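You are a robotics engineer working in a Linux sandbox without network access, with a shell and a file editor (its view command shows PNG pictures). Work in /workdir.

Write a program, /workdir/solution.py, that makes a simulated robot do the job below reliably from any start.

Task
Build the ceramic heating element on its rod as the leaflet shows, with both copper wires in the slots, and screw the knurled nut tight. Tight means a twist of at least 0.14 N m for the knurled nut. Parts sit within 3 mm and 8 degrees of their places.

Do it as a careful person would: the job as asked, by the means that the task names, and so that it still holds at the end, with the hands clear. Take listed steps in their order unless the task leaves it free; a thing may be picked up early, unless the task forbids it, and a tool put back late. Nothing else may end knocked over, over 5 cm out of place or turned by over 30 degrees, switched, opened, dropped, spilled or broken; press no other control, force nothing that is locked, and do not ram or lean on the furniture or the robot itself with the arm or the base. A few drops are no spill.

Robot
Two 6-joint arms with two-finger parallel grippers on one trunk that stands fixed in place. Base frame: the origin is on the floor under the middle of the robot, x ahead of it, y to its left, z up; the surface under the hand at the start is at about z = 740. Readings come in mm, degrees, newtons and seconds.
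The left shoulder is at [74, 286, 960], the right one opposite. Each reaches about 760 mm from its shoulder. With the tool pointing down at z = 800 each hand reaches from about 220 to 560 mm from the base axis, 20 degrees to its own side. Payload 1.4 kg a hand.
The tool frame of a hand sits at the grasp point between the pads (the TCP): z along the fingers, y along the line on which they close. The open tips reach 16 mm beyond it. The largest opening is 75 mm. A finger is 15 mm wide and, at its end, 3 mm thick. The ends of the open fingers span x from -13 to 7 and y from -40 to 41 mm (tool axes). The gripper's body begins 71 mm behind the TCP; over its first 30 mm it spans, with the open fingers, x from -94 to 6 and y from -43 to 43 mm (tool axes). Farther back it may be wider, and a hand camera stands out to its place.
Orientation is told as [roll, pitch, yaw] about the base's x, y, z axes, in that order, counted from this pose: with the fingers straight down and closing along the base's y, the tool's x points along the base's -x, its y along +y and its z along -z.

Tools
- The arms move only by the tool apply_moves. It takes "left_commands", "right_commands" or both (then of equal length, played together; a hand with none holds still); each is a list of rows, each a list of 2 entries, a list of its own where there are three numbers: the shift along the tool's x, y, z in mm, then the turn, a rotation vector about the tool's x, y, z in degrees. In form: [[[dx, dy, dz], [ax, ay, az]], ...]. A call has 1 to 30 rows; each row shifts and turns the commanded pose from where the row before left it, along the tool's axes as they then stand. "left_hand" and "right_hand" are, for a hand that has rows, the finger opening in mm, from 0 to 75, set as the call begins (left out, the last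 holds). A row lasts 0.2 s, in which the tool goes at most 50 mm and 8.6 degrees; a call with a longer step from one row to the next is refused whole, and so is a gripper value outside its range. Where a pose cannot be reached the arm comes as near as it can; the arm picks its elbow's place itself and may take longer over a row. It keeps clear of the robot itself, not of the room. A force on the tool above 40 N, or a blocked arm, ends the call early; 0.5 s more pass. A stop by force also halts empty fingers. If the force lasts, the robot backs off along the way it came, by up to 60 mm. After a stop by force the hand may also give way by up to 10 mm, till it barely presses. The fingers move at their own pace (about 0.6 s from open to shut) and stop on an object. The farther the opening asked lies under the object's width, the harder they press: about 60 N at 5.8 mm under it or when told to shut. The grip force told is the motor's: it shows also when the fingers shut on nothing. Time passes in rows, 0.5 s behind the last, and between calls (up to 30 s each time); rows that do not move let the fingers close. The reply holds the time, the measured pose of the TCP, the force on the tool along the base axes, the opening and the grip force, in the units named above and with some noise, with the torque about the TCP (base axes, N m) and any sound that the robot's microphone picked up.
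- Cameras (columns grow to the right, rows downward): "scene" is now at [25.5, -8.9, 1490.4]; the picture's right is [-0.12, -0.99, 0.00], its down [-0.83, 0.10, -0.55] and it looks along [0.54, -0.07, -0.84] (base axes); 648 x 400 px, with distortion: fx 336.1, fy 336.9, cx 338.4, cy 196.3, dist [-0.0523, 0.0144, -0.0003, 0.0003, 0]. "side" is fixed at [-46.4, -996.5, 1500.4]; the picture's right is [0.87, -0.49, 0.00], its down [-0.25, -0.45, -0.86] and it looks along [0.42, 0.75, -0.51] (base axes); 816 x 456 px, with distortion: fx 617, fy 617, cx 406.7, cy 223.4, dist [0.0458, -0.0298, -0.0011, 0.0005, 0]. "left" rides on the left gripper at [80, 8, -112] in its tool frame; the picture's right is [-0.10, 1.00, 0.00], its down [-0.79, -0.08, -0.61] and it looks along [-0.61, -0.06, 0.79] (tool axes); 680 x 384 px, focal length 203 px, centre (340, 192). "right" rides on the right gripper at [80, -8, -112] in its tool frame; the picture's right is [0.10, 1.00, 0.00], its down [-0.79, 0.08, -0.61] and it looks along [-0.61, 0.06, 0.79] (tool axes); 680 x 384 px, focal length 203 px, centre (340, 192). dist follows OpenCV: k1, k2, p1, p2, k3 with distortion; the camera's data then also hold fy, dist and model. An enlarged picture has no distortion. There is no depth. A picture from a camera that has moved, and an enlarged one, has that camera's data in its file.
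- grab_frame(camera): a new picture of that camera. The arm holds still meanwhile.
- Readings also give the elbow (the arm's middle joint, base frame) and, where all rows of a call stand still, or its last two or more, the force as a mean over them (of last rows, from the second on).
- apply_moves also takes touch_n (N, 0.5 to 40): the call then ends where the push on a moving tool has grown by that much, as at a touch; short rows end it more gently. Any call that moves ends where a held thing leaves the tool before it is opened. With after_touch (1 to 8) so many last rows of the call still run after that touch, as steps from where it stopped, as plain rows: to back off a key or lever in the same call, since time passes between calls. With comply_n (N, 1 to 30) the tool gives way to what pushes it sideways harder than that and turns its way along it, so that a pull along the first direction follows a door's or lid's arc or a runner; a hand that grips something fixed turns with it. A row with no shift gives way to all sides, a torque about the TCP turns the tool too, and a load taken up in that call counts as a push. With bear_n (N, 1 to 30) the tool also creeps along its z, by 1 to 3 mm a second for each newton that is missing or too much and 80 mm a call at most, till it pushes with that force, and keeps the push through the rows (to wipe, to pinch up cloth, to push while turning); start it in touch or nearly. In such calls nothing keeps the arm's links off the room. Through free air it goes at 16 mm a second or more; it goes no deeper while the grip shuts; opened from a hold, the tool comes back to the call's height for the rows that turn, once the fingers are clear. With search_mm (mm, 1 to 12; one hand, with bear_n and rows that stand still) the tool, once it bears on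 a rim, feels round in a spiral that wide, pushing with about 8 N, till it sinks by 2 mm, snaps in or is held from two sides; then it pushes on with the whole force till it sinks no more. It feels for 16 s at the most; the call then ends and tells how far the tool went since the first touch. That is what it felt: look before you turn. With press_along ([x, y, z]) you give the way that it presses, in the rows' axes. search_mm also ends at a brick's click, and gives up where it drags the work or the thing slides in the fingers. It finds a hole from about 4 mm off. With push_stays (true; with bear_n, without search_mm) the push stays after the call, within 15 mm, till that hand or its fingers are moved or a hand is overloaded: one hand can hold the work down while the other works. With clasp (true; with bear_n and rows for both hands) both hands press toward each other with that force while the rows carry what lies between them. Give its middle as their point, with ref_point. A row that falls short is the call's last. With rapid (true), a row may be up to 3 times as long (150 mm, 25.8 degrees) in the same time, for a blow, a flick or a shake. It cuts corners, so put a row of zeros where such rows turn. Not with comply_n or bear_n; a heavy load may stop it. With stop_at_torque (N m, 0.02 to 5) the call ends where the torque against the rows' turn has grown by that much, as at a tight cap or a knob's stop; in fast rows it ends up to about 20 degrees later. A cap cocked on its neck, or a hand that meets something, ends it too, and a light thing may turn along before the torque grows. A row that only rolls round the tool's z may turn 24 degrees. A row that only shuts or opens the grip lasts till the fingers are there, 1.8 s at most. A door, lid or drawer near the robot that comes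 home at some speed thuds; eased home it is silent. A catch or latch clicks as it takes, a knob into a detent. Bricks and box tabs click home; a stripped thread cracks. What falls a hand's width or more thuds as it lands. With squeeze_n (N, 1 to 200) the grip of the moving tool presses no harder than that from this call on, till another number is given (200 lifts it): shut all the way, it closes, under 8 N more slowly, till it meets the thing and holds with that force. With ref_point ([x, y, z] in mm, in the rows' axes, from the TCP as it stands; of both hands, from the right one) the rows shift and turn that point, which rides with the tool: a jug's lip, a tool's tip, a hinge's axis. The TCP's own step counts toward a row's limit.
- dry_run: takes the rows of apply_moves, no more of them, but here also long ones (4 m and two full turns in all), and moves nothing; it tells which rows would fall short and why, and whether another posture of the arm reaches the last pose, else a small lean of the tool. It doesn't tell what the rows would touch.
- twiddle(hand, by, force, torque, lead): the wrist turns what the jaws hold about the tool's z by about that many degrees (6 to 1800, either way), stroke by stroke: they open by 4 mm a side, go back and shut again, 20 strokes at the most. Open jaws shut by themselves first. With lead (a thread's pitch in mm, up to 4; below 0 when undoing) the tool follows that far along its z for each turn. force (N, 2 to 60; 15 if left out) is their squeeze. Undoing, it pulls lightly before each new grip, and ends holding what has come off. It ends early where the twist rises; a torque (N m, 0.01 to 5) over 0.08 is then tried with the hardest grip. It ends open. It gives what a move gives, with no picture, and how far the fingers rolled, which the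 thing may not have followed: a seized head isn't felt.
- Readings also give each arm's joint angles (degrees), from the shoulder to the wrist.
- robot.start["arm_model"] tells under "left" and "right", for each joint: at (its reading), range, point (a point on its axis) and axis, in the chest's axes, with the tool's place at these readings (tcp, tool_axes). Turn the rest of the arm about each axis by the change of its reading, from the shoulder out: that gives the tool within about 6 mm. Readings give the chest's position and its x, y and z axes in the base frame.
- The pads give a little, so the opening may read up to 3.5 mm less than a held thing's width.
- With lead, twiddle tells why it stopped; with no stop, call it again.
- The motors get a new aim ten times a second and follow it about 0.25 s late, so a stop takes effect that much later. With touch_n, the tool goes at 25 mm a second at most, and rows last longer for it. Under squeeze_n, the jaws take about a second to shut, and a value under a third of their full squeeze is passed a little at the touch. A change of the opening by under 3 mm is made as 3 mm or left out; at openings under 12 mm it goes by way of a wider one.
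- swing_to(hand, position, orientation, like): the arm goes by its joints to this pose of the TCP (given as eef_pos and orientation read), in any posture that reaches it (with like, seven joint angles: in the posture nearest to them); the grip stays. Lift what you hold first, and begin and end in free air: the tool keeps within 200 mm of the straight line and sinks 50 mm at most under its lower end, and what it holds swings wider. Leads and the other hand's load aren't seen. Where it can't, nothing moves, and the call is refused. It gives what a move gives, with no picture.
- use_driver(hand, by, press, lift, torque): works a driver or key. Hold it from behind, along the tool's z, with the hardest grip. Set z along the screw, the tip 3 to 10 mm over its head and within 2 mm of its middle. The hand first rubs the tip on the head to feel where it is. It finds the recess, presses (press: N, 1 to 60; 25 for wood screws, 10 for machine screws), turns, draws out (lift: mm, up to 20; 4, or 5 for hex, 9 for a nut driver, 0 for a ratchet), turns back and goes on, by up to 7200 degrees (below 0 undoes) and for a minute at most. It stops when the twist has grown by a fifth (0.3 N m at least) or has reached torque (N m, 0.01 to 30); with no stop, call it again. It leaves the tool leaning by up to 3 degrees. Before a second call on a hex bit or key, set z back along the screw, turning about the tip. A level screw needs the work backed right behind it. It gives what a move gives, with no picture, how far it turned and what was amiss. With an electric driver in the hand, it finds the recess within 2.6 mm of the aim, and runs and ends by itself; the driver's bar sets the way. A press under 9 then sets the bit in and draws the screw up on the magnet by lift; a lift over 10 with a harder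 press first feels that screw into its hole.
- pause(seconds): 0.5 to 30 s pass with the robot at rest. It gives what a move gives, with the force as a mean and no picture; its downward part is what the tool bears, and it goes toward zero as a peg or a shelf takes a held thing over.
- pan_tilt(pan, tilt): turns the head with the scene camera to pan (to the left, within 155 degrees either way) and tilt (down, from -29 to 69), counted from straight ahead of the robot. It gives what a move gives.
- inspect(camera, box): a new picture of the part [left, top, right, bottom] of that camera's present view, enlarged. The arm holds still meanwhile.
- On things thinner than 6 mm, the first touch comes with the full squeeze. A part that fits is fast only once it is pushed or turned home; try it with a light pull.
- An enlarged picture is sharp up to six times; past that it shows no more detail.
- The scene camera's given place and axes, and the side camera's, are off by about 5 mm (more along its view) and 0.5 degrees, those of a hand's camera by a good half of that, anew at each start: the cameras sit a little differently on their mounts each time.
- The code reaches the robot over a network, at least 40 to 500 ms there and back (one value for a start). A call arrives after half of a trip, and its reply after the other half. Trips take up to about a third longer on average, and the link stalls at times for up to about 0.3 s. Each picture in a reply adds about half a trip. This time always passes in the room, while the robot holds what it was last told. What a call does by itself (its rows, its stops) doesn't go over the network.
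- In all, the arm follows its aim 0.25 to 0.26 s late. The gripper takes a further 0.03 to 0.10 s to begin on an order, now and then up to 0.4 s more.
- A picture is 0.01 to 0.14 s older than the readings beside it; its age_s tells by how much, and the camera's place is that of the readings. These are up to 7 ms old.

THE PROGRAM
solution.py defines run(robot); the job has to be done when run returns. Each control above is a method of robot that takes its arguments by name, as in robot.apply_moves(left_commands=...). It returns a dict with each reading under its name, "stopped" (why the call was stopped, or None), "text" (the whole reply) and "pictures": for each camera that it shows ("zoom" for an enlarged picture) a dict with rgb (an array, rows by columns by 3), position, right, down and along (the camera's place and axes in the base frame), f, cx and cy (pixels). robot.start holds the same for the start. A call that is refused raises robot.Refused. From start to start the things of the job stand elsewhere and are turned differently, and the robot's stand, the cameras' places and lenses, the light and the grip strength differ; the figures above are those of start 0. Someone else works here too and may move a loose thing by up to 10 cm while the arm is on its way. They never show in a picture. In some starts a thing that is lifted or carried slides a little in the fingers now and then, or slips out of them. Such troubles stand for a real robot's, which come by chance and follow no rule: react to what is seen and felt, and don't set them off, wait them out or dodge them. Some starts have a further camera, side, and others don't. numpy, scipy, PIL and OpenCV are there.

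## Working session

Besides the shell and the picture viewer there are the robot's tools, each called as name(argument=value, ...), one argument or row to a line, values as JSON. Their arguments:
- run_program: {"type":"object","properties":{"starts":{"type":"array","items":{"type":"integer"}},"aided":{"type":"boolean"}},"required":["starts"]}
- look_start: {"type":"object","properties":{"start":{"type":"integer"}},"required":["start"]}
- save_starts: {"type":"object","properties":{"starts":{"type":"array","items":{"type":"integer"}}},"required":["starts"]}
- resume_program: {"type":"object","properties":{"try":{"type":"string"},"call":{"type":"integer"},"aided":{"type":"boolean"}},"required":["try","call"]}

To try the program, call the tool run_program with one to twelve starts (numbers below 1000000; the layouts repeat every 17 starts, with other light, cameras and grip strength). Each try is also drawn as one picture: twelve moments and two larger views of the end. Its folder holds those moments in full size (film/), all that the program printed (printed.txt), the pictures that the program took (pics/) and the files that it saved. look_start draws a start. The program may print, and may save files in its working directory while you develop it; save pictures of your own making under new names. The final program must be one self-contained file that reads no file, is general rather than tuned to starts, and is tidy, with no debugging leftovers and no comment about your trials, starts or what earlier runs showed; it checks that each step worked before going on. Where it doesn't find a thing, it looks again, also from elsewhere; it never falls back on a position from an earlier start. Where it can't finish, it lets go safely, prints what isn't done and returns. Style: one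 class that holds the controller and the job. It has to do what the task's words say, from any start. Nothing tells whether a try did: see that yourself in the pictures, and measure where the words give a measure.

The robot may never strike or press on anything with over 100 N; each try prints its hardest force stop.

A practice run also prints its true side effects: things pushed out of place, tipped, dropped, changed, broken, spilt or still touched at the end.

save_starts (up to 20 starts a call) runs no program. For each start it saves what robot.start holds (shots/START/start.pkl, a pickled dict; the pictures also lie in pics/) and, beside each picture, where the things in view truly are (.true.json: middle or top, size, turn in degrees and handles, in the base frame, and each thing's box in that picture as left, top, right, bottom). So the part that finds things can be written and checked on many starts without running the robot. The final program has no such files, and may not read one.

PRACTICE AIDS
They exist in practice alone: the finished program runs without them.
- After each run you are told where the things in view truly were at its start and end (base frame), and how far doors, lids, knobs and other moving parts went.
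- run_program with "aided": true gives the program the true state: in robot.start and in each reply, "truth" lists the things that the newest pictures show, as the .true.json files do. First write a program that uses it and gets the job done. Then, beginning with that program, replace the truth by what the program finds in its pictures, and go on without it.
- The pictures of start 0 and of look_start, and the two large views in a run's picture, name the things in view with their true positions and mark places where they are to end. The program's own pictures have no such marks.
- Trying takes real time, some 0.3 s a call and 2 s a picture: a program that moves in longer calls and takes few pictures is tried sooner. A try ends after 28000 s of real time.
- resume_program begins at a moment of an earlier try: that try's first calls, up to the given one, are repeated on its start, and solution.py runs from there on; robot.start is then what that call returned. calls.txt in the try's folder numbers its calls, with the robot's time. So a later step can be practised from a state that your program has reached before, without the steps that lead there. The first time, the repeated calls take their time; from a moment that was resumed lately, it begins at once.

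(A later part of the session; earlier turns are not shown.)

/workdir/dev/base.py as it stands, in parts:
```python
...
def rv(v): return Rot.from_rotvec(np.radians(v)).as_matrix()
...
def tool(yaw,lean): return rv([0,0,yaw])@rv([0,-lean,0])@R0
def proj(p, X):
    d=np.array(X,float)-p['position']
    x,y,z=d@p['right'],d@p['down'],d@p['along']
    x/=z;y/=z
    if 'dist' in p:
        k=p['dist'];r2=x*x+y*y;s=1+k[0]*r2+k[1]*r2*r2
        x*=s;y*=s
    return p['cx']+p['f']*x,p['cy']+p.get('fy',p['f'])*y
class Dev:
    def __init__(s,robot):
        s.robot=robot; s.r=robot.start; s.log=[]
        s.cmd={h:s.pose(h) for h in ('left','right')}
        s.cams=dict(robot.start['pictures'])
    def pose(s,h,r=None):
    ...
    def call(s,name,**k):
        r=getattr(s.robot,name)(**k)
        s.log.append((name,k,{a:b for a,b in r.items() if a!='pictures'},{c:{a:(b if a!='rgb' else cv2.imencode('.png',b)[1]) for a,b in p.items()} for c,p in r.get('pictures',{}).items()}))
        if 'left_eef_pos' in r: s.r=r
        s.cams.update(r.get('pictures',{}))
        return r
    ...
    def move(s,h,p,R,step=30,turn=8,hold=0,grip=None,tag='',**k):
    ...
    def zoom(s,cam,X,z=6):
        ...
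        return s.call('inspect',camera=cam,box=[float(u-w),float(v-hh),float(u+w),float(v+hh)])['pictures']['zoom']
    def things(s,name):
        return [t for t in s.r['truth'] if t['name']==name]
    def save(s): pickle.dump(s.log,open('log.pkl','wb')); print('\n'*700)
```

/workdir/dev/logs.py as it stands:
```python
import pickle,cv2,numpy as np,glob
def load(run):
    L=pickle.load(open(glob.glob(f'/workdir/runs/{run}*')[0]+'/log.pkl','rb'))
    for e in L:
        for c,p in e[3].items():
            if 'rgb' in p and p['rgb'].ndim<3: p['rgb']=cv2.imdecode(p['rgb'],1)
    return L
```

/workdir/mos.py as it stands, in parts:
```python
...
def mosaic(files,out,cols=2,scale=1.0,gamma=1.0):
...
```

View /tmp/a.png

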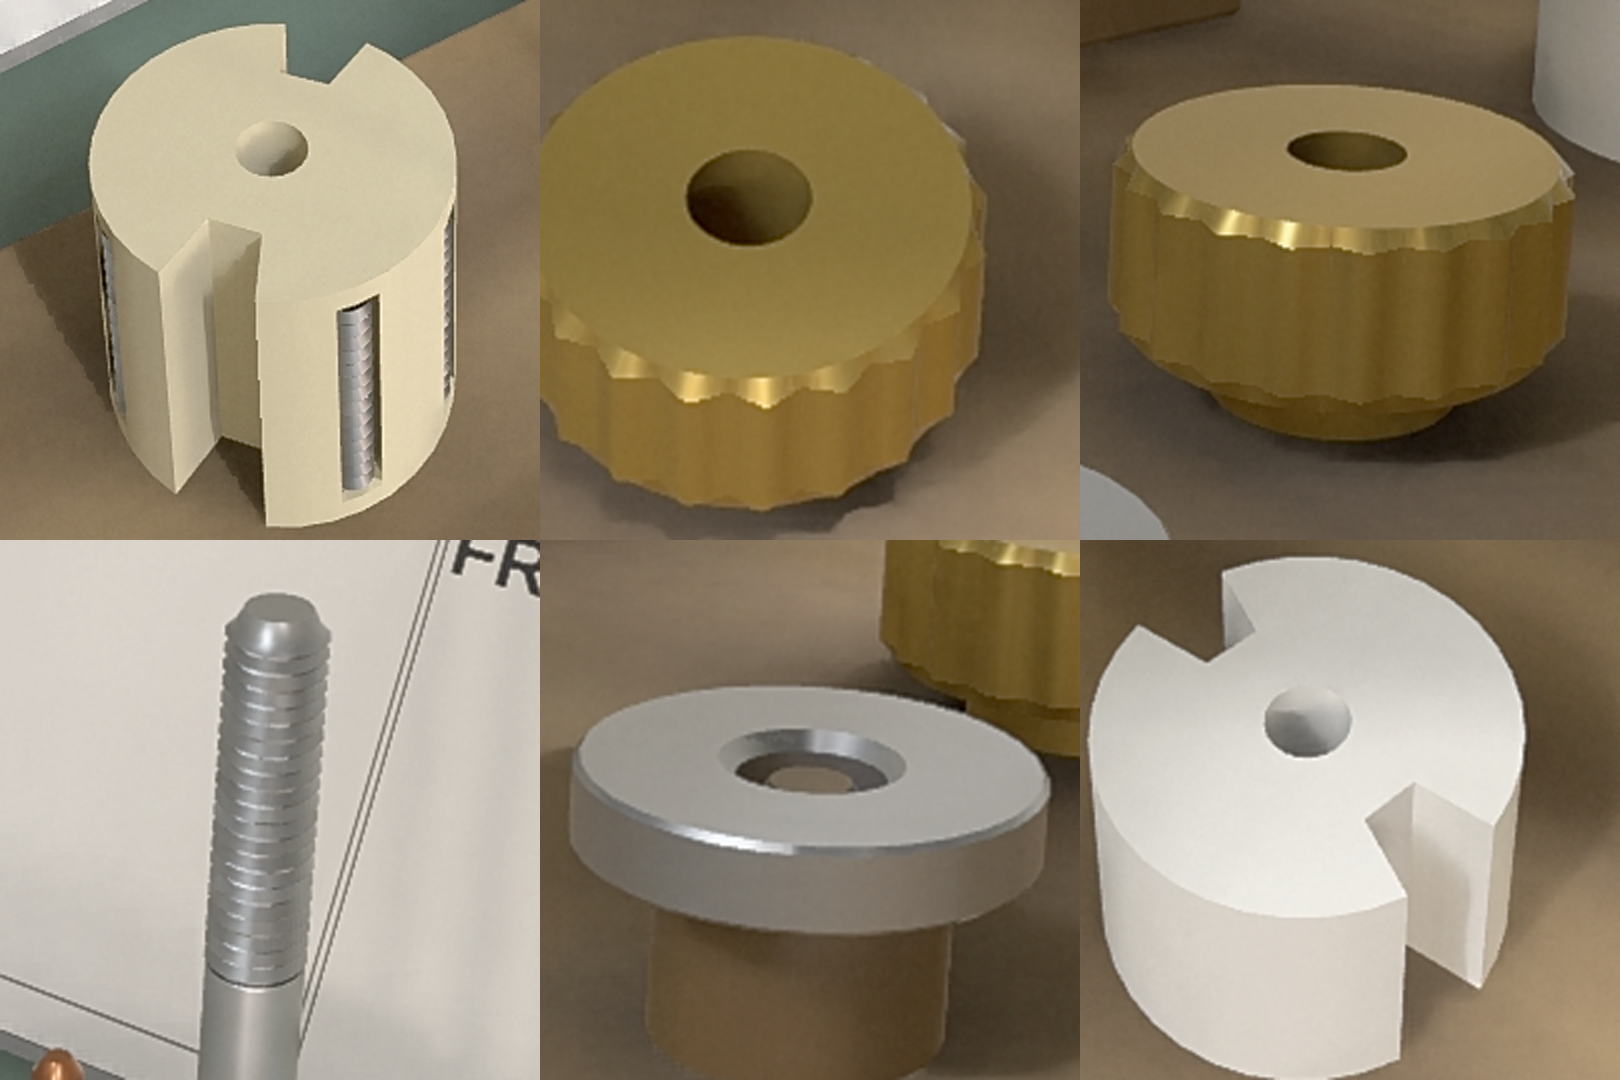

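```bash
cd /workdir && cat > dev/p1_geom.py <<'EOF'
from types import SimpleNamespace as Record

import cv2
import numpy as np
from scipy.spatial.transform import Rotation

UP = np.array([0.0, 0.0, 1.0])


# ---------------------------------------------------------------- poses

def turn(degrees):
    """Rotation matrix of a rotation vector in degrees."""
    return cv2.Rodrigues(np.radians(np.asarray(degrees, float)))[0]


def turn_of(matrix):
    """Rotation vector in degrees of a rotation matrix."""
    return Rotation.from_matrix(matrix[:3, :3]).as_rotvec(degrees=True)


def frame(origin=(0, 0, 0), axes=None):
    """4 x 4 pose from a place and a rotation matrix."""
    pose = np.eye(4)
    pose[:3, 3] = origin
    if axes is not None:
        pose[:3, :3] = axes
    return pose


def inverse(pose):
    return frame(-pose[:3, :3].T @ pose[:3, 3], pose[:3, :3].T)


def place(pose, points):
    return np.asarray(points, float) @ pose[:3, :3].T + pose[:3, 3]


def nudged(pose, shift=(0, 0, 0), degrees=(0, 0, 0)):
    """The pose shifted, and turned about its own origin, along the base axes."""
    return frame(pose[:3, 3] + shift, turn(degrees) @ pose[:3, :3])


def difference(pose, other):
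    """Shift and turn (base axes) that lead from `other` to `pose`."""
    return np.r_[pose[:3, 3] - other[:3, 3], turn_of(pose[:3, :3] @ other[:3, :3].T)]


def length(vector):
    return np.linalg.norm(vector, axis=-1)


def unit(vector):
    return vector / np.maximum(length(vector), 1e-9)[..., None]


def angle(a, b):
    return np.degrees(np.arccos(np.clip(unit(a) @ unit(b), -1, 1)))


def swing(a, b):
    """Shortest rotation that takes direction a to direction b."""
    axis = np.cross(a, b)
    if length(axis) < 1e-9:
        axis = np.cross(a, [0.6, 0.8, 0.0])
    return turn(unit(axis) * angle(a, b))


def heading(vector):
    return np.degrees(np.arctan2(vector[1], vector[0]))


def wrapped(degrees, period=360.0):
    return (degrees + period / 2) % period - period / 2
EOF
cat > dev/vis0.py <<'EOF'
# ---------------------------------------------------------------- shapes
def solid(profile, rims=None, slots=False, windows=False, at=(0,0,0)):
    profile=np.array(profile,float)
    return Record(profile=profile, rims=range(len(profile)) if rims is None else rims, slots=slots, windows=windows, at=np.array(at,float))
G=dict(slot=16.,floor=10.5,hole=3.5,ww=2.,wh=11.,dr=14.,dz=2.,wc=4.3,we=.4,whole=3.5,nr=11.,nR=11.8,nc=1.,nb=-3.,ncol=7.,nhole=3.3,
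       rod=3.,tipr=1.8,tipz=2.,wx=14.,wr=1.5,wtop=32.,block=138.,thr=2.9)
def models(G):
    return dict(
 spacer=[solid([(G['hole'],11),(17.5,11),(17.5,-11),(G['hole'],-11)],slots=True)],
 bobbin=[solid([(G['hole'],14),(17.5,14),(17.5,-14),(G['hole'],-14)],slots=True,windows=True)],
 disc=[solid([(G['hole'],6),(G['dr'],6),(17.5,G['dz']),(17.5,-6),(G['hole'],-6)])],
 washer=[solid([(G['wc'],2),(10-G['we'],2),(10,2-G['we']),(10,G['we']-2),(10-G['we'],-2),(G['wc'],-2)],rims=(0,2,3,5))],
 nut=[solid([(G['nhole'],7),(G['nr'],7),(G['nR'],7-G['nc']),(G['nR'],G['nb']+G['nc']),(G['nr'],G['nb']),(G['ncol'],G['nb']),(G['ncol'],-7),(G['nhole'],-7)],rims=(0,1,2,3,6,7))],
 head=[solid([(0,0),(G['tipr'],0),(G['thr'],-G['tipz']),(G['thr'],-22),(G['rod'],-22.01),(G['rod'],-G['block']),(0,-G['block'])],rims=(1,5))]+
      [solid([(0,-G['wtop']),(.7,-G['wtop']),(G['wr'],-G['wtop']-2),(G['wr'],-G['block']),(0,-G['block'])],rims=(1,3),at=(s*G['wx'],0,0)) for s in (1,-1)])

def inside(body, points):
    local=points-body.at
    r=np.hypot(local[...,0],local[...,1]); z=local[...,2]
    outer=body.profile[1:-1][::-1]
    hit=(z<outer[-1,1]-.05)&(z>outer[0,1]+.05)&(r<np.interp(z,outer[:,1]+np.arange(len(outer))*1e-6,outer[:,0])-.05)&(r>body.profile[:,0].min()+.05)
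    if body.slots:
        hit&=(r<G['floor']-.05)|(np.abs(local[...,1])>np.abs(local[...,0])*np.tan(np.radians(G['slot']))+.05)
    return hit

def segment(a,b,n):
    t=(np.arange(n)[:,None]+.5)/n
    a,b=np.array(a,float),np.array(b,float)
    return np.hstack([a+(b-a)*t,np.tile(unit(b-a),(n,1))])
def polar(r,phi,z): return np.array([r*np.cos(phi),r*np.sin(phi),z])
def arc(r,z,a,b,n):
    phi=a+(b-a)*(np.arange(n)+.5)/n
    return np.c_[r*np.cos(phi),r*np.sin(phi),np.full(n,z),-np.sin(phi),np.cos(phi),np.zeros(n)]
def edges(body,eye,ref):
    """ref: body with nominal dims for the counts"""
    out=[]; sp=1.0
    cnt=lambda l:max(2,int(round(l/sp)))
    h=np.radians(G['slot']); top=body.profile[0,1]
    for i in body.rims:
        r,z=body.profile[i]; r0=ref.profile[i,0]
        if body.slots and r>15:
            for k in (0,np.pi):
                out.append(arc(r,z,k+h,k+np.pi-h,45)); out.append(arc(G['floor'],z,k-h,k+h,5))
                for s in (h,-h): out.append(segment(polar(G['floor'],k+s,z),polar(r,k+s,z),7))
        else: out.append(arc(r,z,0,2*np.pi,cnt(6.28*r0)))
    if body.slots:
        for k in (0,np.pi):
            for s in (h,-h): out.append(segment(polar(17.5,k+s,top),polar(17.5,k+s,-top),cnt(2*top)))
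    if body.windows:
        for k in np.radians([45,90,135,225,270,315]):
            w=G['ww']/17.5
            for s in (w,-w): out.append(segment(polar(17.5,k+s,G['wh']),polar(17.5,k+s,-G['wh']),10))
            for s in (1,-1): out.append(arc(17.5,s*G['wh'],k-w*.7,k+w*.7,2))
    e=eye-body.at; er=np.hypot(e[0],e[1]); ep=np.arctan2(e[1],e[0])
    for i in range(1,len(body.profile)-2):
        (r1,z1),(r2,z2)=body.profile[i:i+2]
        if abs(ref.profile[i,1]-ref.profile[i+1,1])<1.2: continue
        c=(r1+(r2-r1)*(e[2]-z1)/(z2-z1))/er
        if abs(c)>=.98: continue
        for s in (1,-1):
            phi=ep+s*np.arccos(c)
            if body.slots and abs(np.sin(phi))<np.sin(h): continue
            out.append(segment(polar(r1,phi,z1),polar(r2,phi,z2),cnt(length(ref.profile[i]-ref.profile[i+1]))))
    out=np.vstack(out); out[:,:3]+=body.at
    return out
STEPS=np.array([.3,.7,1.3,2,3,4.5,6,8,10,13,16,20,24,28,33])
def outline(model,pose,view,ref=None):
    eye=place(inverse(pose),view.eye)
    e=np.vstack([edges(b,eye,r) for b,r in zip(model,ref or model)])
    rays=e[:,None,:3]+unit(eye-e[:,:3])[:,None]*STEPS[:,None]
    vis=~np.any([inside(b,rays).any(1) for b in model],0)
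    return place(pose,e[:,:3]),e[:,3:]@pose[:3,:3].T,vis
def view_of(shot):
    u,_,v=np.linalg.svd(np.array([shot['right'],shot['down'],shot['along']],float))
    rgb=shot['rgb'].astype(np.float32)
    return Record(eye=np.array(shot['position'],float),axes=u@v,f=shot['f'],centre=np.array([shot['cx']-.5,shot['cy']-.5]),rgb=rgb,soft=cv2.GaussianBlur(rgb,(0,0),.8))
def project(view,points):
    d=(points-view.eye)@view.axes.T
    return view.centre+view.f*d[...,:2]/d[...,2:]
def normals(view,X,T):
    p=project(view,X); t=unit(project(view,X+.05*T)-p)
    return p,np.c_[-t[:,1],t[:,0]]
def seek(view,p,n,reach):
    s=np.arange(-reach-1,reach+1.01,.5); t=np.c_[n[:,1],-n[:,0]]
    prof=0
    for k in (-2,0,2):
        m=(p[:,None]+s[:,None]*n[:,None]+k*t[:,None]).astype(np.float32)
        prof=prof+cv2.remap(view.soft,m[...,0],m[...,1],cv2.INTER_LINEAR,borderMode=cv2.BORDER_REPLICATE)/3
    g=length(prof[:,2:]-prof[:,:-2])/(prof.mean((1,2))[:,None]+10)
    s=s[1:-1]
    peak=(g[:,1:-1]>=g[:,:-2])&(g[:,1:-1]>g[:,2:])
    sc=peak*np.sqrt(g[:,1:-1])*np.exp(-.5*(s[1:-1]/(reach*.7))**2)
    i=sc.argmax(1)+1; a=np.arange(len(p))
    l,c,r=g[a,i-1],g[a,i],g[a,i+1]
    off=s[i]+.25*(l-r)/np.minimum(l-2*c+r,-1e-9)
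    H,W=view.rgb.shape[:2]
    ok=(sc.max(1)>0)&(p[:,0]>3)&(p[:,1]>3)&(p[:,0]<W-4)&(p[:,1]<H-4)
    return np.where(ok,off,0),ok*c**2/(c**2+.04**2)
def refine(views,model,pose,reaches=(12,8,5,3,2,2),sig=(20,20,20,10,10,10)):
    p0=pose
    for reach in reaches:
        data=[]
        for v in views:
            X,T,vis=outline(model,pose,v); X,T=X[vis],T[vis]
            p,n=normals(v,X,T); off,w=seek(v,p,n,reach)
            d=(X-v.eye)@v.axes.T
            g=(np.c_[n,-(n*d[:,:2]).sum(1)/d[:,2]]*v.f/d[:,2:])@v.axes
            J=np.c_[g,np.radians(np.cross(X-pose[:3,3],g))]
            data.append((J,off,w))
        J,off,w=[np.concatenate(x) for x in zip(*data)]
        P=np.diag(1/np.array(sig,float)**2)*20; e=difference(p0,pose); x=np.zeros(6)
        for it in range(6):
            ww=w/(1+((off-J@x)/(reach*(.6 if it<2 else .25)))**2)**2
            x=np.linalg.solve(J.T@(J*ww[:,None])+P,J.T@(ww*off)+P@e)
        pose=nudged(pose,x[:3],x[3:])
    return pose,(w*(np.abs(off-J@x)<1)).mean()
def field(view,blur=1.5):
    L=np.log(view.soft+10)
    gx=cv2.Sobel(L,-1,1,0)/8; gy=cv2.Sobel(L,-1,0,1)/8
    xx,yy,xy=(gx*gx).sum(2),(gy*gy).sum(2),(gx*gy).sum(2)
    d=xx+yy+.04**2
    return cv2.GaussianBlur(np.dstack([(xx-yy)/d,2*xy/d]),(0,0),blur)
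def sweep(view,F,model,pose,radius):
    X,T,vis=outline(model,pose,view); p,n=normals(view,X[vis],T[vis])
    Fp=np.pad(F,((1000,1000),(1000,1000),(0,0))); q=np.round(p).astype(int)+1000
    acc=0
    for (u,v),(a,b) in zip(q,n):
        if min(u,v)<radius or v>1384+radius or u>1680+radius: continue
        acc=acc+Fp[v-radius:v+radius+1,u-radius:u+radius+1]@np.array([a*a-b*b,2*a*b],np.float32)
    j,i=np.unravel_index(acc.argmax(),acc.shape)
    z=(pose[:3,3]-view.eye)@view.axes[2]
    c=project(view,pose[:3,3])+[i-radius,j-radius]
    ray=np.r_[(c-view.centre)/view.f,1]@view.axes
    Rr=swing(unit(pose[:3,3]-view.eye),unit(ray))
    return acc.max()/len(q),frame(view.eye,Rr)@frame(-view.eye)@pose
def draw(view,model,pose,s=2,box=None):
    im=cv2.resize((255*(view.rgb[...,::-1]/view.rgb.max())**.7).astype(np.uint8),None,fx=s,fy=s,interpolation=cv2.INTER_CUBIC)
    X,T,vis=outline(model,pose,view); p=project(view,X[vis])
    for q in p: cv2.circle(im,tuple(np.round(((q+.5)*s-.5)*16).astype(int)),12,(0,255,0),-1,cv2.LINE_AA,4)
    if box:
        c=((p.min(0)+p.max(0))/2*s).astype(int); im=np.pad(im,((999,999),(999,999),(0,0)))[c[1]+999-box//2:c[1]+999+box//2,c[0]+999-box//2:c[0]+999+box//2]
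    return im[::-1,::-1].copy()
EOF
cat > dev/cal.py <<'EOF'
import sys; sys.path.insert(0,'/workdir/dev'); sys.path.insert(0,'/workdir')
from logs import *; from mos import mosaic
exec(open('/workdir/dev/p1_geom.py').read()); exec(open('/workdir/dev/vis0.py').read())
np.set_printoptions(precision=2,suppress=True,linewidth=200)
from scipy.optimize import least_squares
L=load('006'); M=models(G)
sets=[]
yaws={(567,-76):77,(620,64):128,(467,259):63}
for i,e in enumerate(L):
    if 'zoom' not in e[3]: continue
    name,X=e[2]['target']
    if name=='head':
        if X[2]!=850: continue
        views=[view_of(L[i+k][3]['zoom']) for k in range(3)]; true=frame([520,0,914],turn([0,0,-90]))
    else:
        views=[view_of(e[3]['zoom'])]; true=frame(X,turn([0,0,yaws.get(tuple(X[:2]),0)]))
    v=views[0]; F=field(v,2.5)
    best=max((sweep(v,F,M[name],frame(v.eye+(true[:3,3]-v.eye)*k,true[:3,:3]),70) for k in (.92,.96,1,1.04,1.08)),key=lambda x:x[0])
    pose,q=refine(views[:1],M[name],best[1])
    if name=='head': pose,q=refine(views,M[name],pose,(10,6,4,3,2))
    sets.append([name,views,pose,true,i])
keys=list(G); ref=models(dict(G))
for rnd in range(4):
    M=models(G); obs=[]
    for s in sets:
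        name,views,pose=s[:3]
        s[2],q=refine(views,M[name],pose,(3,2))
        for v in views:
            X,T,vis=outline(M[name],s[2],v,ref[name]); p,n=normals(v,X,T); off,w=seek(v,p,n,4 if rnd<2 else 2)
            obs.append((s,v,p+off[:,None]*n,n,w*vis))
    def res():
        M=models(G); out=[]
        for s,v,p,n,w in obs:
            eye=place(inverse(s[2]),v.eye)
            X=place(s[2],np.vstack([edges(b,eye,r) for b,r in zip(M[s[0]],ref[s[0]])])[:,:3])
            out.append(((project(v,X)-p)*n).sum(1) if len(X)==len(p) else np.zeros(len(p)))
        return np.concatenate(out)
    r0=res(); cols=[]
    for k in keys:
        G[k]+=.01; cols.append((res()-r0)/.01); G[k]-=.01
    for s in sets:
        for j in range(6):
            p0=s[2]; x=np.zeros(6); x[j]=.01; s[2]=nudged(p0,x[:3],x[3:]); cols.append((res()-r0)/.01); s[2]=p0
    J=np.array(cols).T; w=np.concatenate([o[4] for o in obs]); x=np.zeros(J.shape[1])
    for it in range(10):
        ww=w/(1+((r0+J@x)/(1.5 if rnd<2 else .6))**2)**2
        x=-np.linalg.solve(J.T@(J*ww[:,None])+np.eye(len(x))*1.,J.T@(ww*r0))
    for k,d in zip(keys,x): G[k]+=d
    for j,s in enumerate(sets): y=x[len(keys)+6*j:][:6]; s[2]=nudged(s[2],y[:3],y[3:])
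print({k:round(float(v),2) for k,v in G.items()})
M=models(G); ims=[]
for name,views,pose,true,i in sets:
    pose,q=refine(views,M[name],pose,(2,2))
    print(i,name,round(q,2),difference(pose,true))
    ims.append(draw(views[0],M[name],pose,1.3,320))
    if name=='head': ims.append(draw(views[1],M[name],pose,.85)[:320,130:450])
mosaic(ims,'/tmp/a.png',6)
EOF
time python3 dev/cal.py
```

```text
{'slot': 15.0, 'floor': 9.95, 'hole': 3.51, 'ww': 2.11, 'wh': 10.74, 'dr': 13.62, 'dz': 2.0, 'wc': 3.96, 'we': 0.43, 'whole': 3.5, 'nr': 11.09, 'nR': 11.86, 'nc': 0.86, 'nb': -2.93, 'ncol': 7.31, 'nhole': 3.09, 'rod': 2.97, 'tipr': 1.98, 'tipz': 1.53, 'wx': 13.98, 'wr': 1.63, 'wtop': 32.52, 'block': 136.62, 'thr': 3.02}
2 disc 0.73 [-4.54  2.5   5.58  0.18 -1.15  0.75]
4 disc 0.63 [-5.15  2.51  4.13 -0.36 -1.39  1.46]
6 disc 0.68 [-2.94  2.84  2.29 -0.44 -1.7   1.47]
9 washer 0.89 [-9.84 -2.69 14.02  0.94 -0.92  1.19]
11 washer 0.92 [-10.77  -6.39   7.04   0.19  -1.09   1.12]
13 washer 0.86 [-10.46  -7.21   3.92  -0.25  -1.15   0.98]
16 nut 0.61 [-7.56 -0.56 10.81  0.61 -1.01  1.12]
18 nut 0.7 [-7.76 -4.12  6.24  0.58 -1.44  0.95]
20 nut 0.71 [-8.92 -5.13  4.41  0.29 -1.6   1.12]
23 spacer 0.94 [-4.95  2.77  7.32  1.01 -1.39  1.25]
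25 spacer 0.76 [-4.99 -0.07  5.86  0.56 -1.42  0.77]
29 head 0.45 [-2.86  6.32  2.59  0.7  -0.68  0.19]
33 head 0.53 [ 0.28  3.77  2.29  0.86 -1.1   1.83]
37 head 0.35 [ 1.7   3.87 16.48 -2.   -0.57 -5.14]
43 bobbin 0.87 [-0.59 -2.25  3.96 -0.25 -0.14 -0.32]
45 bobbin 0.79 [ 1.61 -3.48  3.62 -0.18  0.37 -0.35]
48 bobbin 0.7 [ 1.48  0.1   2.67  0.24  0.87 -0.29]
50 bobbin 0.7 [ 1.41 -0.48  0.64  0.32  0.71 -0.22]
real	0m10.531s
user	0m10.793s
sys	0m0.536s
```

View /tmp/a.png

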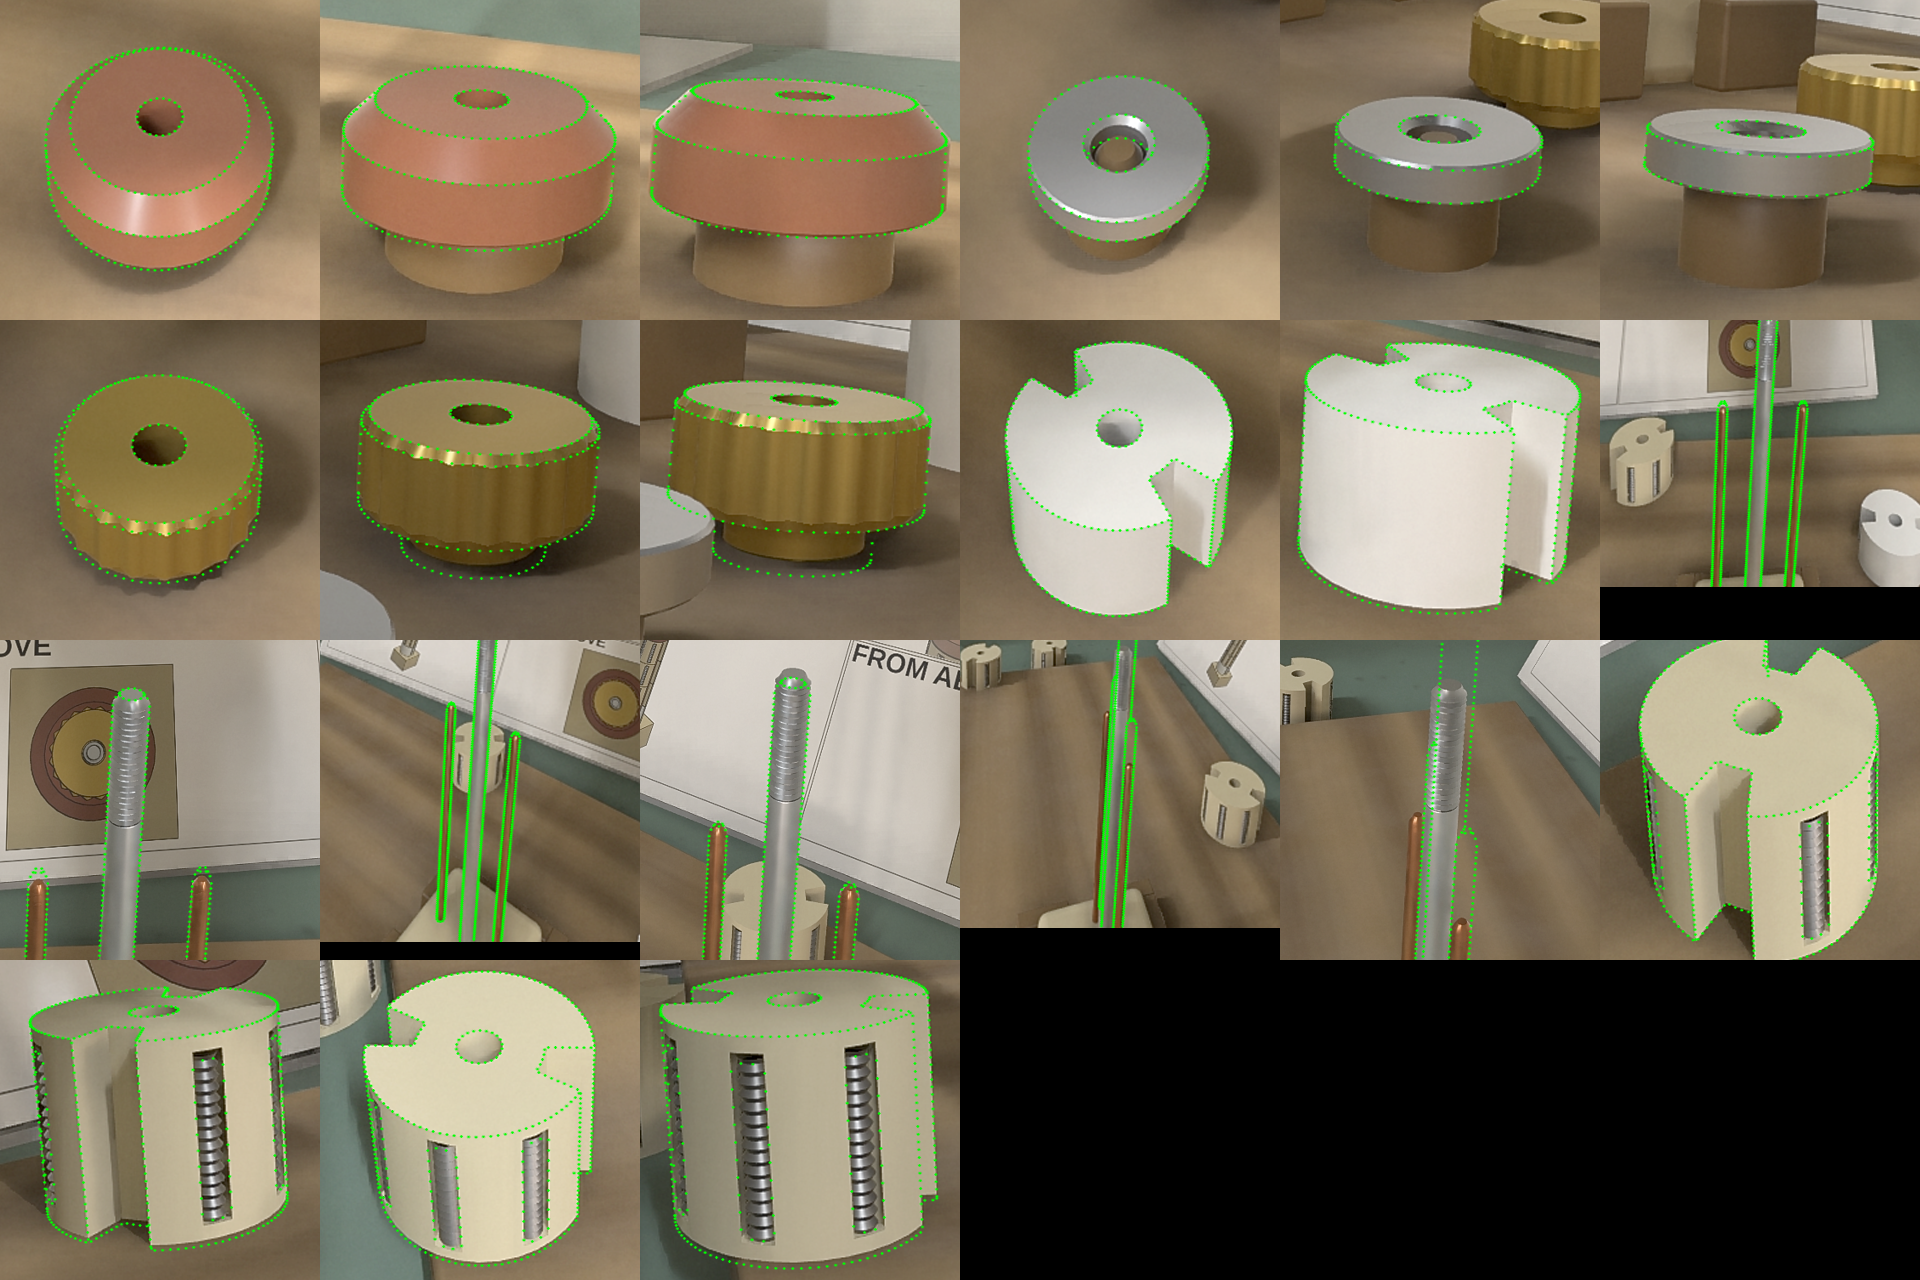

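```bash
cd /workdir && python3 - <<'EOF'
s=open('dev/vis0.py').read()
a=s.index("G=dict("); b=s.index("def inside")
s=s[:a]+'''G=dict(slot=15.,floor=10.,hole=3.5,ww=2.2,wh=11.,wl=-11.,dr=13.6,dz=2.,wc=4.,we=.4,nr=11.,nR=11.8,nc=.9,nb=-2.9,ncol=6.5,nhole=3.1,
       rod=3.,tipr=1.9,tipz=2.,wx=14.,wr=1.6,wtop=33.7,wt=.8,wz=2.,block=136.,thr=3.,sb=-10.2,bb=-13.2,db=-5.2,nbb=-6.,wb=-2.)
def models(G):
    return dict(
 spacer=[solid([(G['hole'],11),(17.5,11),(17.5,G['sb']),(G['hole'],G['sb'])],slots=True)],
 bobbin=[solid([(G['hole'],14),(17.5,14),(17.5,G['bb']),(G['hole'],G['bb'])],slots=True,windows=True)],
 disc=[solid([(G['hole'],6),(G['dr'],6),(17.5,G['dz']),(17.5,G['db']),(G['hole'],G['db'])])],
 washer=[solid([(G['wc'],2),(10-G['we'],2),(10,2-G['we']),(10,G['we']+G['wb']),(10-G['we'],G['wb']),(G['wc'],G['wb'])],rims=(0,2,3))],
 nut=[solid([(G['nhole'],7),(G['nr'],7),(G['nR'],7-G['nc']),(G['nR'],G['nb']+G['nc']),(G['nr'],G['nb']),(G['ncol'],G['nb']),(G['ncol'],G['nbb']),(G['nhole'],G['nbb'])],rims=(0,1,2,3,6,7))],
 head=[solid([(0,0),(G['tipr'],0),(G['thr'],-G['tipz']),(G['thr'],-22),(G['rod'],-22.01),(G['rod'],-G['block']),(0,-G['block'])],rims=(1,5))]+
      [solid([(0,-G['wtop']),(G['wt'],-G['wtop']),(G['wr'],-G['wtop']-G['wz']),(G['wr'],-G['block']),(0,-G['block'])],rims=(1,3),at=(s*G['wx'],0,0)) for s in (1,-1)])

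'''+s[b:]
s=s.replace("top=body.profile[0,1]","top=body.profile[0,1]; bot=body.profile[-1,1]").replace("polar(17.5,k+s,-top)","polar(17.5,k+s,bot)")
s=s.replace("polar(17.5,k+s,-G['wh'])","polar(17.5,k+s,G['wl'])").replace("for s in (1,-1): out.append(arc(17.5,s*G['wh'],","for s in ('wh','wl'): out.append(arc(17.5,G[s],")
s=s.replace("cnt(6.28*r0)","max(24,cnt(6.28*r0))").replace("cnt(length(ref.profile[i]-ref.profile[i+1]))","int(np.clip(cnt(length(ref.profile[i]-ref.profile[i+1])),8,40))")
open('dev/vis0.py','w').write(s)
s=open('dev/cal.py').read()
s=s.replace("    sets.append(","    if i!=36+1: sets.append(").replace("ims.append(draw(views[0],M[name],pose,1.3,320))","ims.append(draw(views[0],M[name],pose,1.3,320)) if i in (4,11,18,25,50) else 0").replace("ims.append(draw(views[1],M[name],pose,.85)[:320,130:450])","ims.append(draw(views[1],M[name],pose,.85)[:320,130:450]); ims.append(draw(views[2],M[name],pose,.85)[:320,130:450])").replace("'/tmp/a.png',6","'/tmp/a.png',5").replace("range(4)","range(6)")
open('dev/cal.py','w').write(s)
EOF
python3 dev/cal.py
```

```text
{'slot': 14.9, 'floor': 9.97, 'hole': 3.5, 'ww': 2.11, 'wh': 11.3, 'wl': -11.2, 'dr': 13.59, 'dz': 2.1, 'wc': 3.94, 'we': 0.31, 'nr': 10.98, 'nR': 11.79, 'nc': 0.87, 'nb': -2.8, 'ncol': 6.54, 'nhole': 3.06, 'rod': 2.96, 'tipr': 2.01, 'tipz': 1.6, 'wx': 13.89, 'wr': 1.63, 'wtop': 34.04, 'wt': 0.71, 'wz': 2.23, 'block': 138.16, 'thr': 3.02, 'sb': -10.4, 'bb': -13.23, 'db': -5.34, 'nbb': -5.78, 'wb': -1.75}
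2 disc 0.84 [-4.72  2.44  5.76  0.15 -1.06  0.75]
4 disc 0.83 [-5.79  2.38  4.35 -0.21 -1.36  1.46]
6 disc 0.86 [-6.04  1.96  2.69 -0.5  -1.45  1.46]
9 washer 0.91 [-9.87 -2.73 13.98  0.97 -0.9   1.19]
11 washer 0.93 [-11.14  -6.71   7.19   0.65  -1.37   1.13]
13 washer 0.87 [-10.64  -7.43   3.94   0.19  -1.49   0.93]
16 nut 0.63 [-8.16 -1.18 11.73  0.76 -1.13  1.15]
18 nut 0.76 [-8.69 -5.01  6.64  0.57 -1.46  0.94]
20 nut 0.76 [-8.93 -5.22  4.43  0.38 -1.65  1.01]
23 spacer 0.94 [-5.2   2.59  7.55  0.82 -0.99  1.06]
25 spacer 0.88 [-5.   -0.08  5.86  0.57 -1.43  0.68]
29 head 0.44 [-3.51  6.35  2.92  0.69 -0.51  1.82]
33 head 0.5 [ 0.91  4.17  3.73  0.75 -0.96  2.84]
43 bobbin 0.88 [-1.23 -1.88  4.5   0.06  0.47 -0.18]
45 bobbin 0.88 [ 1.48 -3.38  3.65 -0.16  0.39 -0.22]
48 bobbin 0.81 [ 1.57  0.09  2.6   0.24  0.78 -0.29]
50 bobbin 0.8 [ 1.43 -0.48  0.64  0.32  0.71 -0.22]
```

View /tmp/a.png

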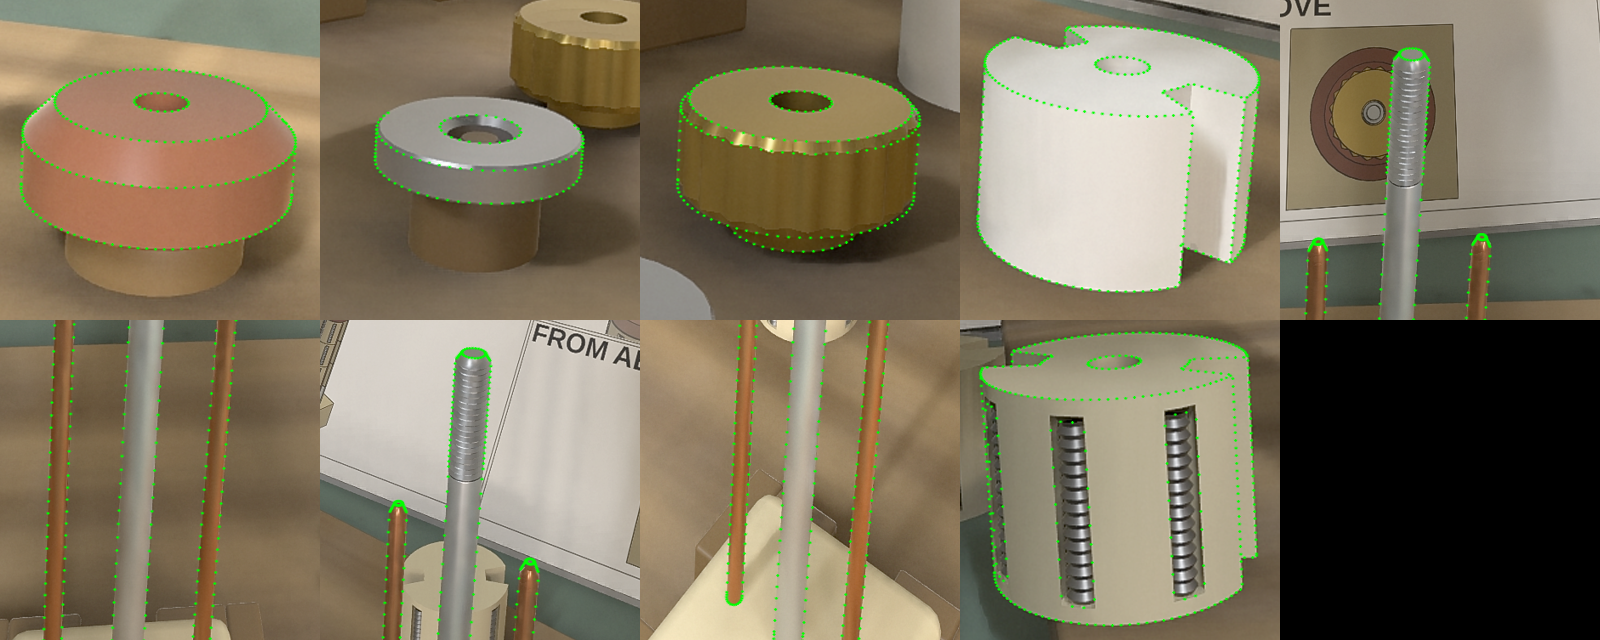

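```bash
cd /workdir && python3 - <<'EOF'
s=open('dev/base.py').read()
s=s.replace("def proj(p, X):","""import builtins
_out=open('out.txt','w')
def print(*a,**k): builtins.print(*a,**k,file=_out); _out.flush()
from scipy.optimize import least_squares
class Arm:
    def __init__(s,m,chest):
        s.idx=[0,1,3,4,5,6]
        s.at=np.array(m['at'])[s.idx]; s.rng=np.array(m['range'])[s.idx]
        s.pt=np.array(m['point'])[s.idx]+chest; s.ax=np.array(m['axis'])[s.idx]
        s.ax/=np.linalg.norm(s.ax,axis=1)[:,None]
        s.tcp=np.array(m['tcp'])+chest; s.R=Rot.from_matrix(np.array(m['tool_axes']).T).as_matrix()
    def fk(s,q):
        R=np.eye(3);t=np.zeros(3)
        for i in range(6):
            Ri=rv(s.ax[i]*(q[i]-s.at[i]))
            t=t+R@(s.pt[i]-Ri@s.pt[i]); R=R@Ri
        return R@s.tcp+t,R@s.R
    def ik(s,p,R,q0):
        def f(q):
            a,B=s.fk(q); return np.r_[a-p,200*Rot.from_matrix(B@R.T).as_rotvec()]
        return least_squares(f,q0).x
def proj(p, X):""")
s=s.replace("; print('\\n'*700)","")
s=s.replace("        s.cams=dict(","        s.arm={h:Arm(robot.start['arm_model'][h],np.array(robot.start['chest position'])) for h in ('left','right')} if 'arm_model' in robot.start else None\n        s.cams=dict(")
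s=s.replace("    def things(s","""    def q(s,h): return s.arm[h].ik(*s.pose(h),np.array(s.r[h+'_joint angles'])[s.arm[h].idx])
    def qc(s,h): return s.arm[h].ik(*s.cmd[h],s.q(h))
    def path(s,h,poses,**k):
        rows=[]
        for p,R in poses:
            rows+=s.rows(h,p,R,n=1); s.cmd[h]=(p,R)
        return s.call('apply_moves',**{h+'_commands':rows},**k)
    def things(s""")
open('dev/base.py','w').write(s)
EOF
cat > dev/e4.py <<'EOF'
def run(robot):
    d=Dev(robot)
    rng=np.random.default_rng(0)
    for h,sg in (('right',1),('left',-1)):
        d.move(h,[400,-150*sg,980],tool(30*sg,20))
        d.move(h,[520,0,955],tool(35*sg,42))
        A=d.arm[h]; q0=d.qc(h)
        for j in range(6):
            st=[.2,.2,.3,.3,.3,.3][j]
            for k,m in enumerate(list(range(1,8))+list(range(6,-8,-1))+list(range(-6,1))):
                q=q0.copy(); q[j]+=m*st
                d.path(h,[A.fk(q)])
                d.log[-1][2]['tag']=(h,'step',j,m*st,d.q(h)-q0)
                if k%3==0: d.zoom(h,[520,0,880],2.8); d.log[-1][2]['tag']=(h,'pic',j,m*st,d.q(h)-q0)
        for rep in (1,2):
          for trial in range(5):
            q1=q0+rng.normal(size=6)*.7
            amp=np.array([.8,.8,1.3,1,1,1]); n=26//rep
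            d.path(h,[A.fk(q1+amp*(1-i/n)*(-1)**i) for i in range(n+1) for _ in range(rep)])
            print(h,'dither',rep,d.q(h)-q1,d.pose(h)[0]-d.cmd[h][0])
        d.move(h,[260,-450*sg,990],tool(0,10))
    d.save()
EOF
cat dev/base.py dev/e4.py > solution.py
```

```text
(no output)
```

run_program(
  starts=[5],
  aided=true,
)

```text
start 5: the program ran to its end; ended at 559 s after 482 calls; force stops 0; side effects: none; picture: runs/007_start5/film.png
truly, at the start (base frame, mm): cold spacer middle [567.0, -76.0, 763.0], turned 77.0 degrees; wound bobbin middle [467.0, 259.0, 766.0], turned 63.0 degrees; wound bobbin middle [535.0, 290.0, 754.0], turned 109.0 degrees; wound bobbin middle [620.0, 64.0, 766.0], turned 128.0 degrees; end disc middle [550.0, -210.0, 767.0], turned -90.0 degrees; thick washer middle [460.0, -110.0, 763.0], turned -90.0 degrees; knurled nut middle [505.0, -90.0, 759.0], turned 41.0 degrees; blue t-shirt middle [472.0, -448.0, 784.0], its own corners (two of the hem, then the upper outer ends) [[378.0, -456.0, 743.0], [482.0, -429.0, 742.0], [391.0, -576.0, 752.0], [403.0, -388.0, 741.0]], the middle of its top edge [582.0, -479.0, 744.0], 12% lying open; folded blue t-shirt middle [381.0, -802.0, 769.0], turned -89.0 degrees; folded blue t-shirt middle [387.0, -798.0, 749.0], turned -91.0 degrees
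truly, at the end (base frame, mm): cold spacer middle [567.0, -76.0, 763.0], turned 77.0 degrees; wound bobbin middle [467.0, 259.0, 766.0], turned 63.0 degrees; wound bobbin middle [535.0, 290.0, 754.0], turned 109.0 degrees; wound bobbin middle [620.0, 64.0, 766.0], turned 128.0 degrees; end disc middle [550.0, -210.0, 767.0], turned -90.0 degrees; thick washer middle [460.0, -110.0, 763.0], turned -90.0 degrees; knurled nut middle [505.0, -90.0, 759.0], turned 41.0 degrees; blue t-shirt middle [472.0, -448.0, 784.0], its own corners (two of the hem, then the upper outer ends) [[378.0, -456.0, 743.0], [482.0, -429.0, 742.0], [391.0, -576.0, 752.0], [403.0, -388.0, 741.0]], the middle of its top edge [582.0, -479.0, 744.0], 12% lying open; folded blue t-shirt middle [381.0, -802.0, 769.0], turned -89.0 degrees; folded blue t-shirt middle [387.0, -798.0, 749.0], turned -91.0 degrees
```

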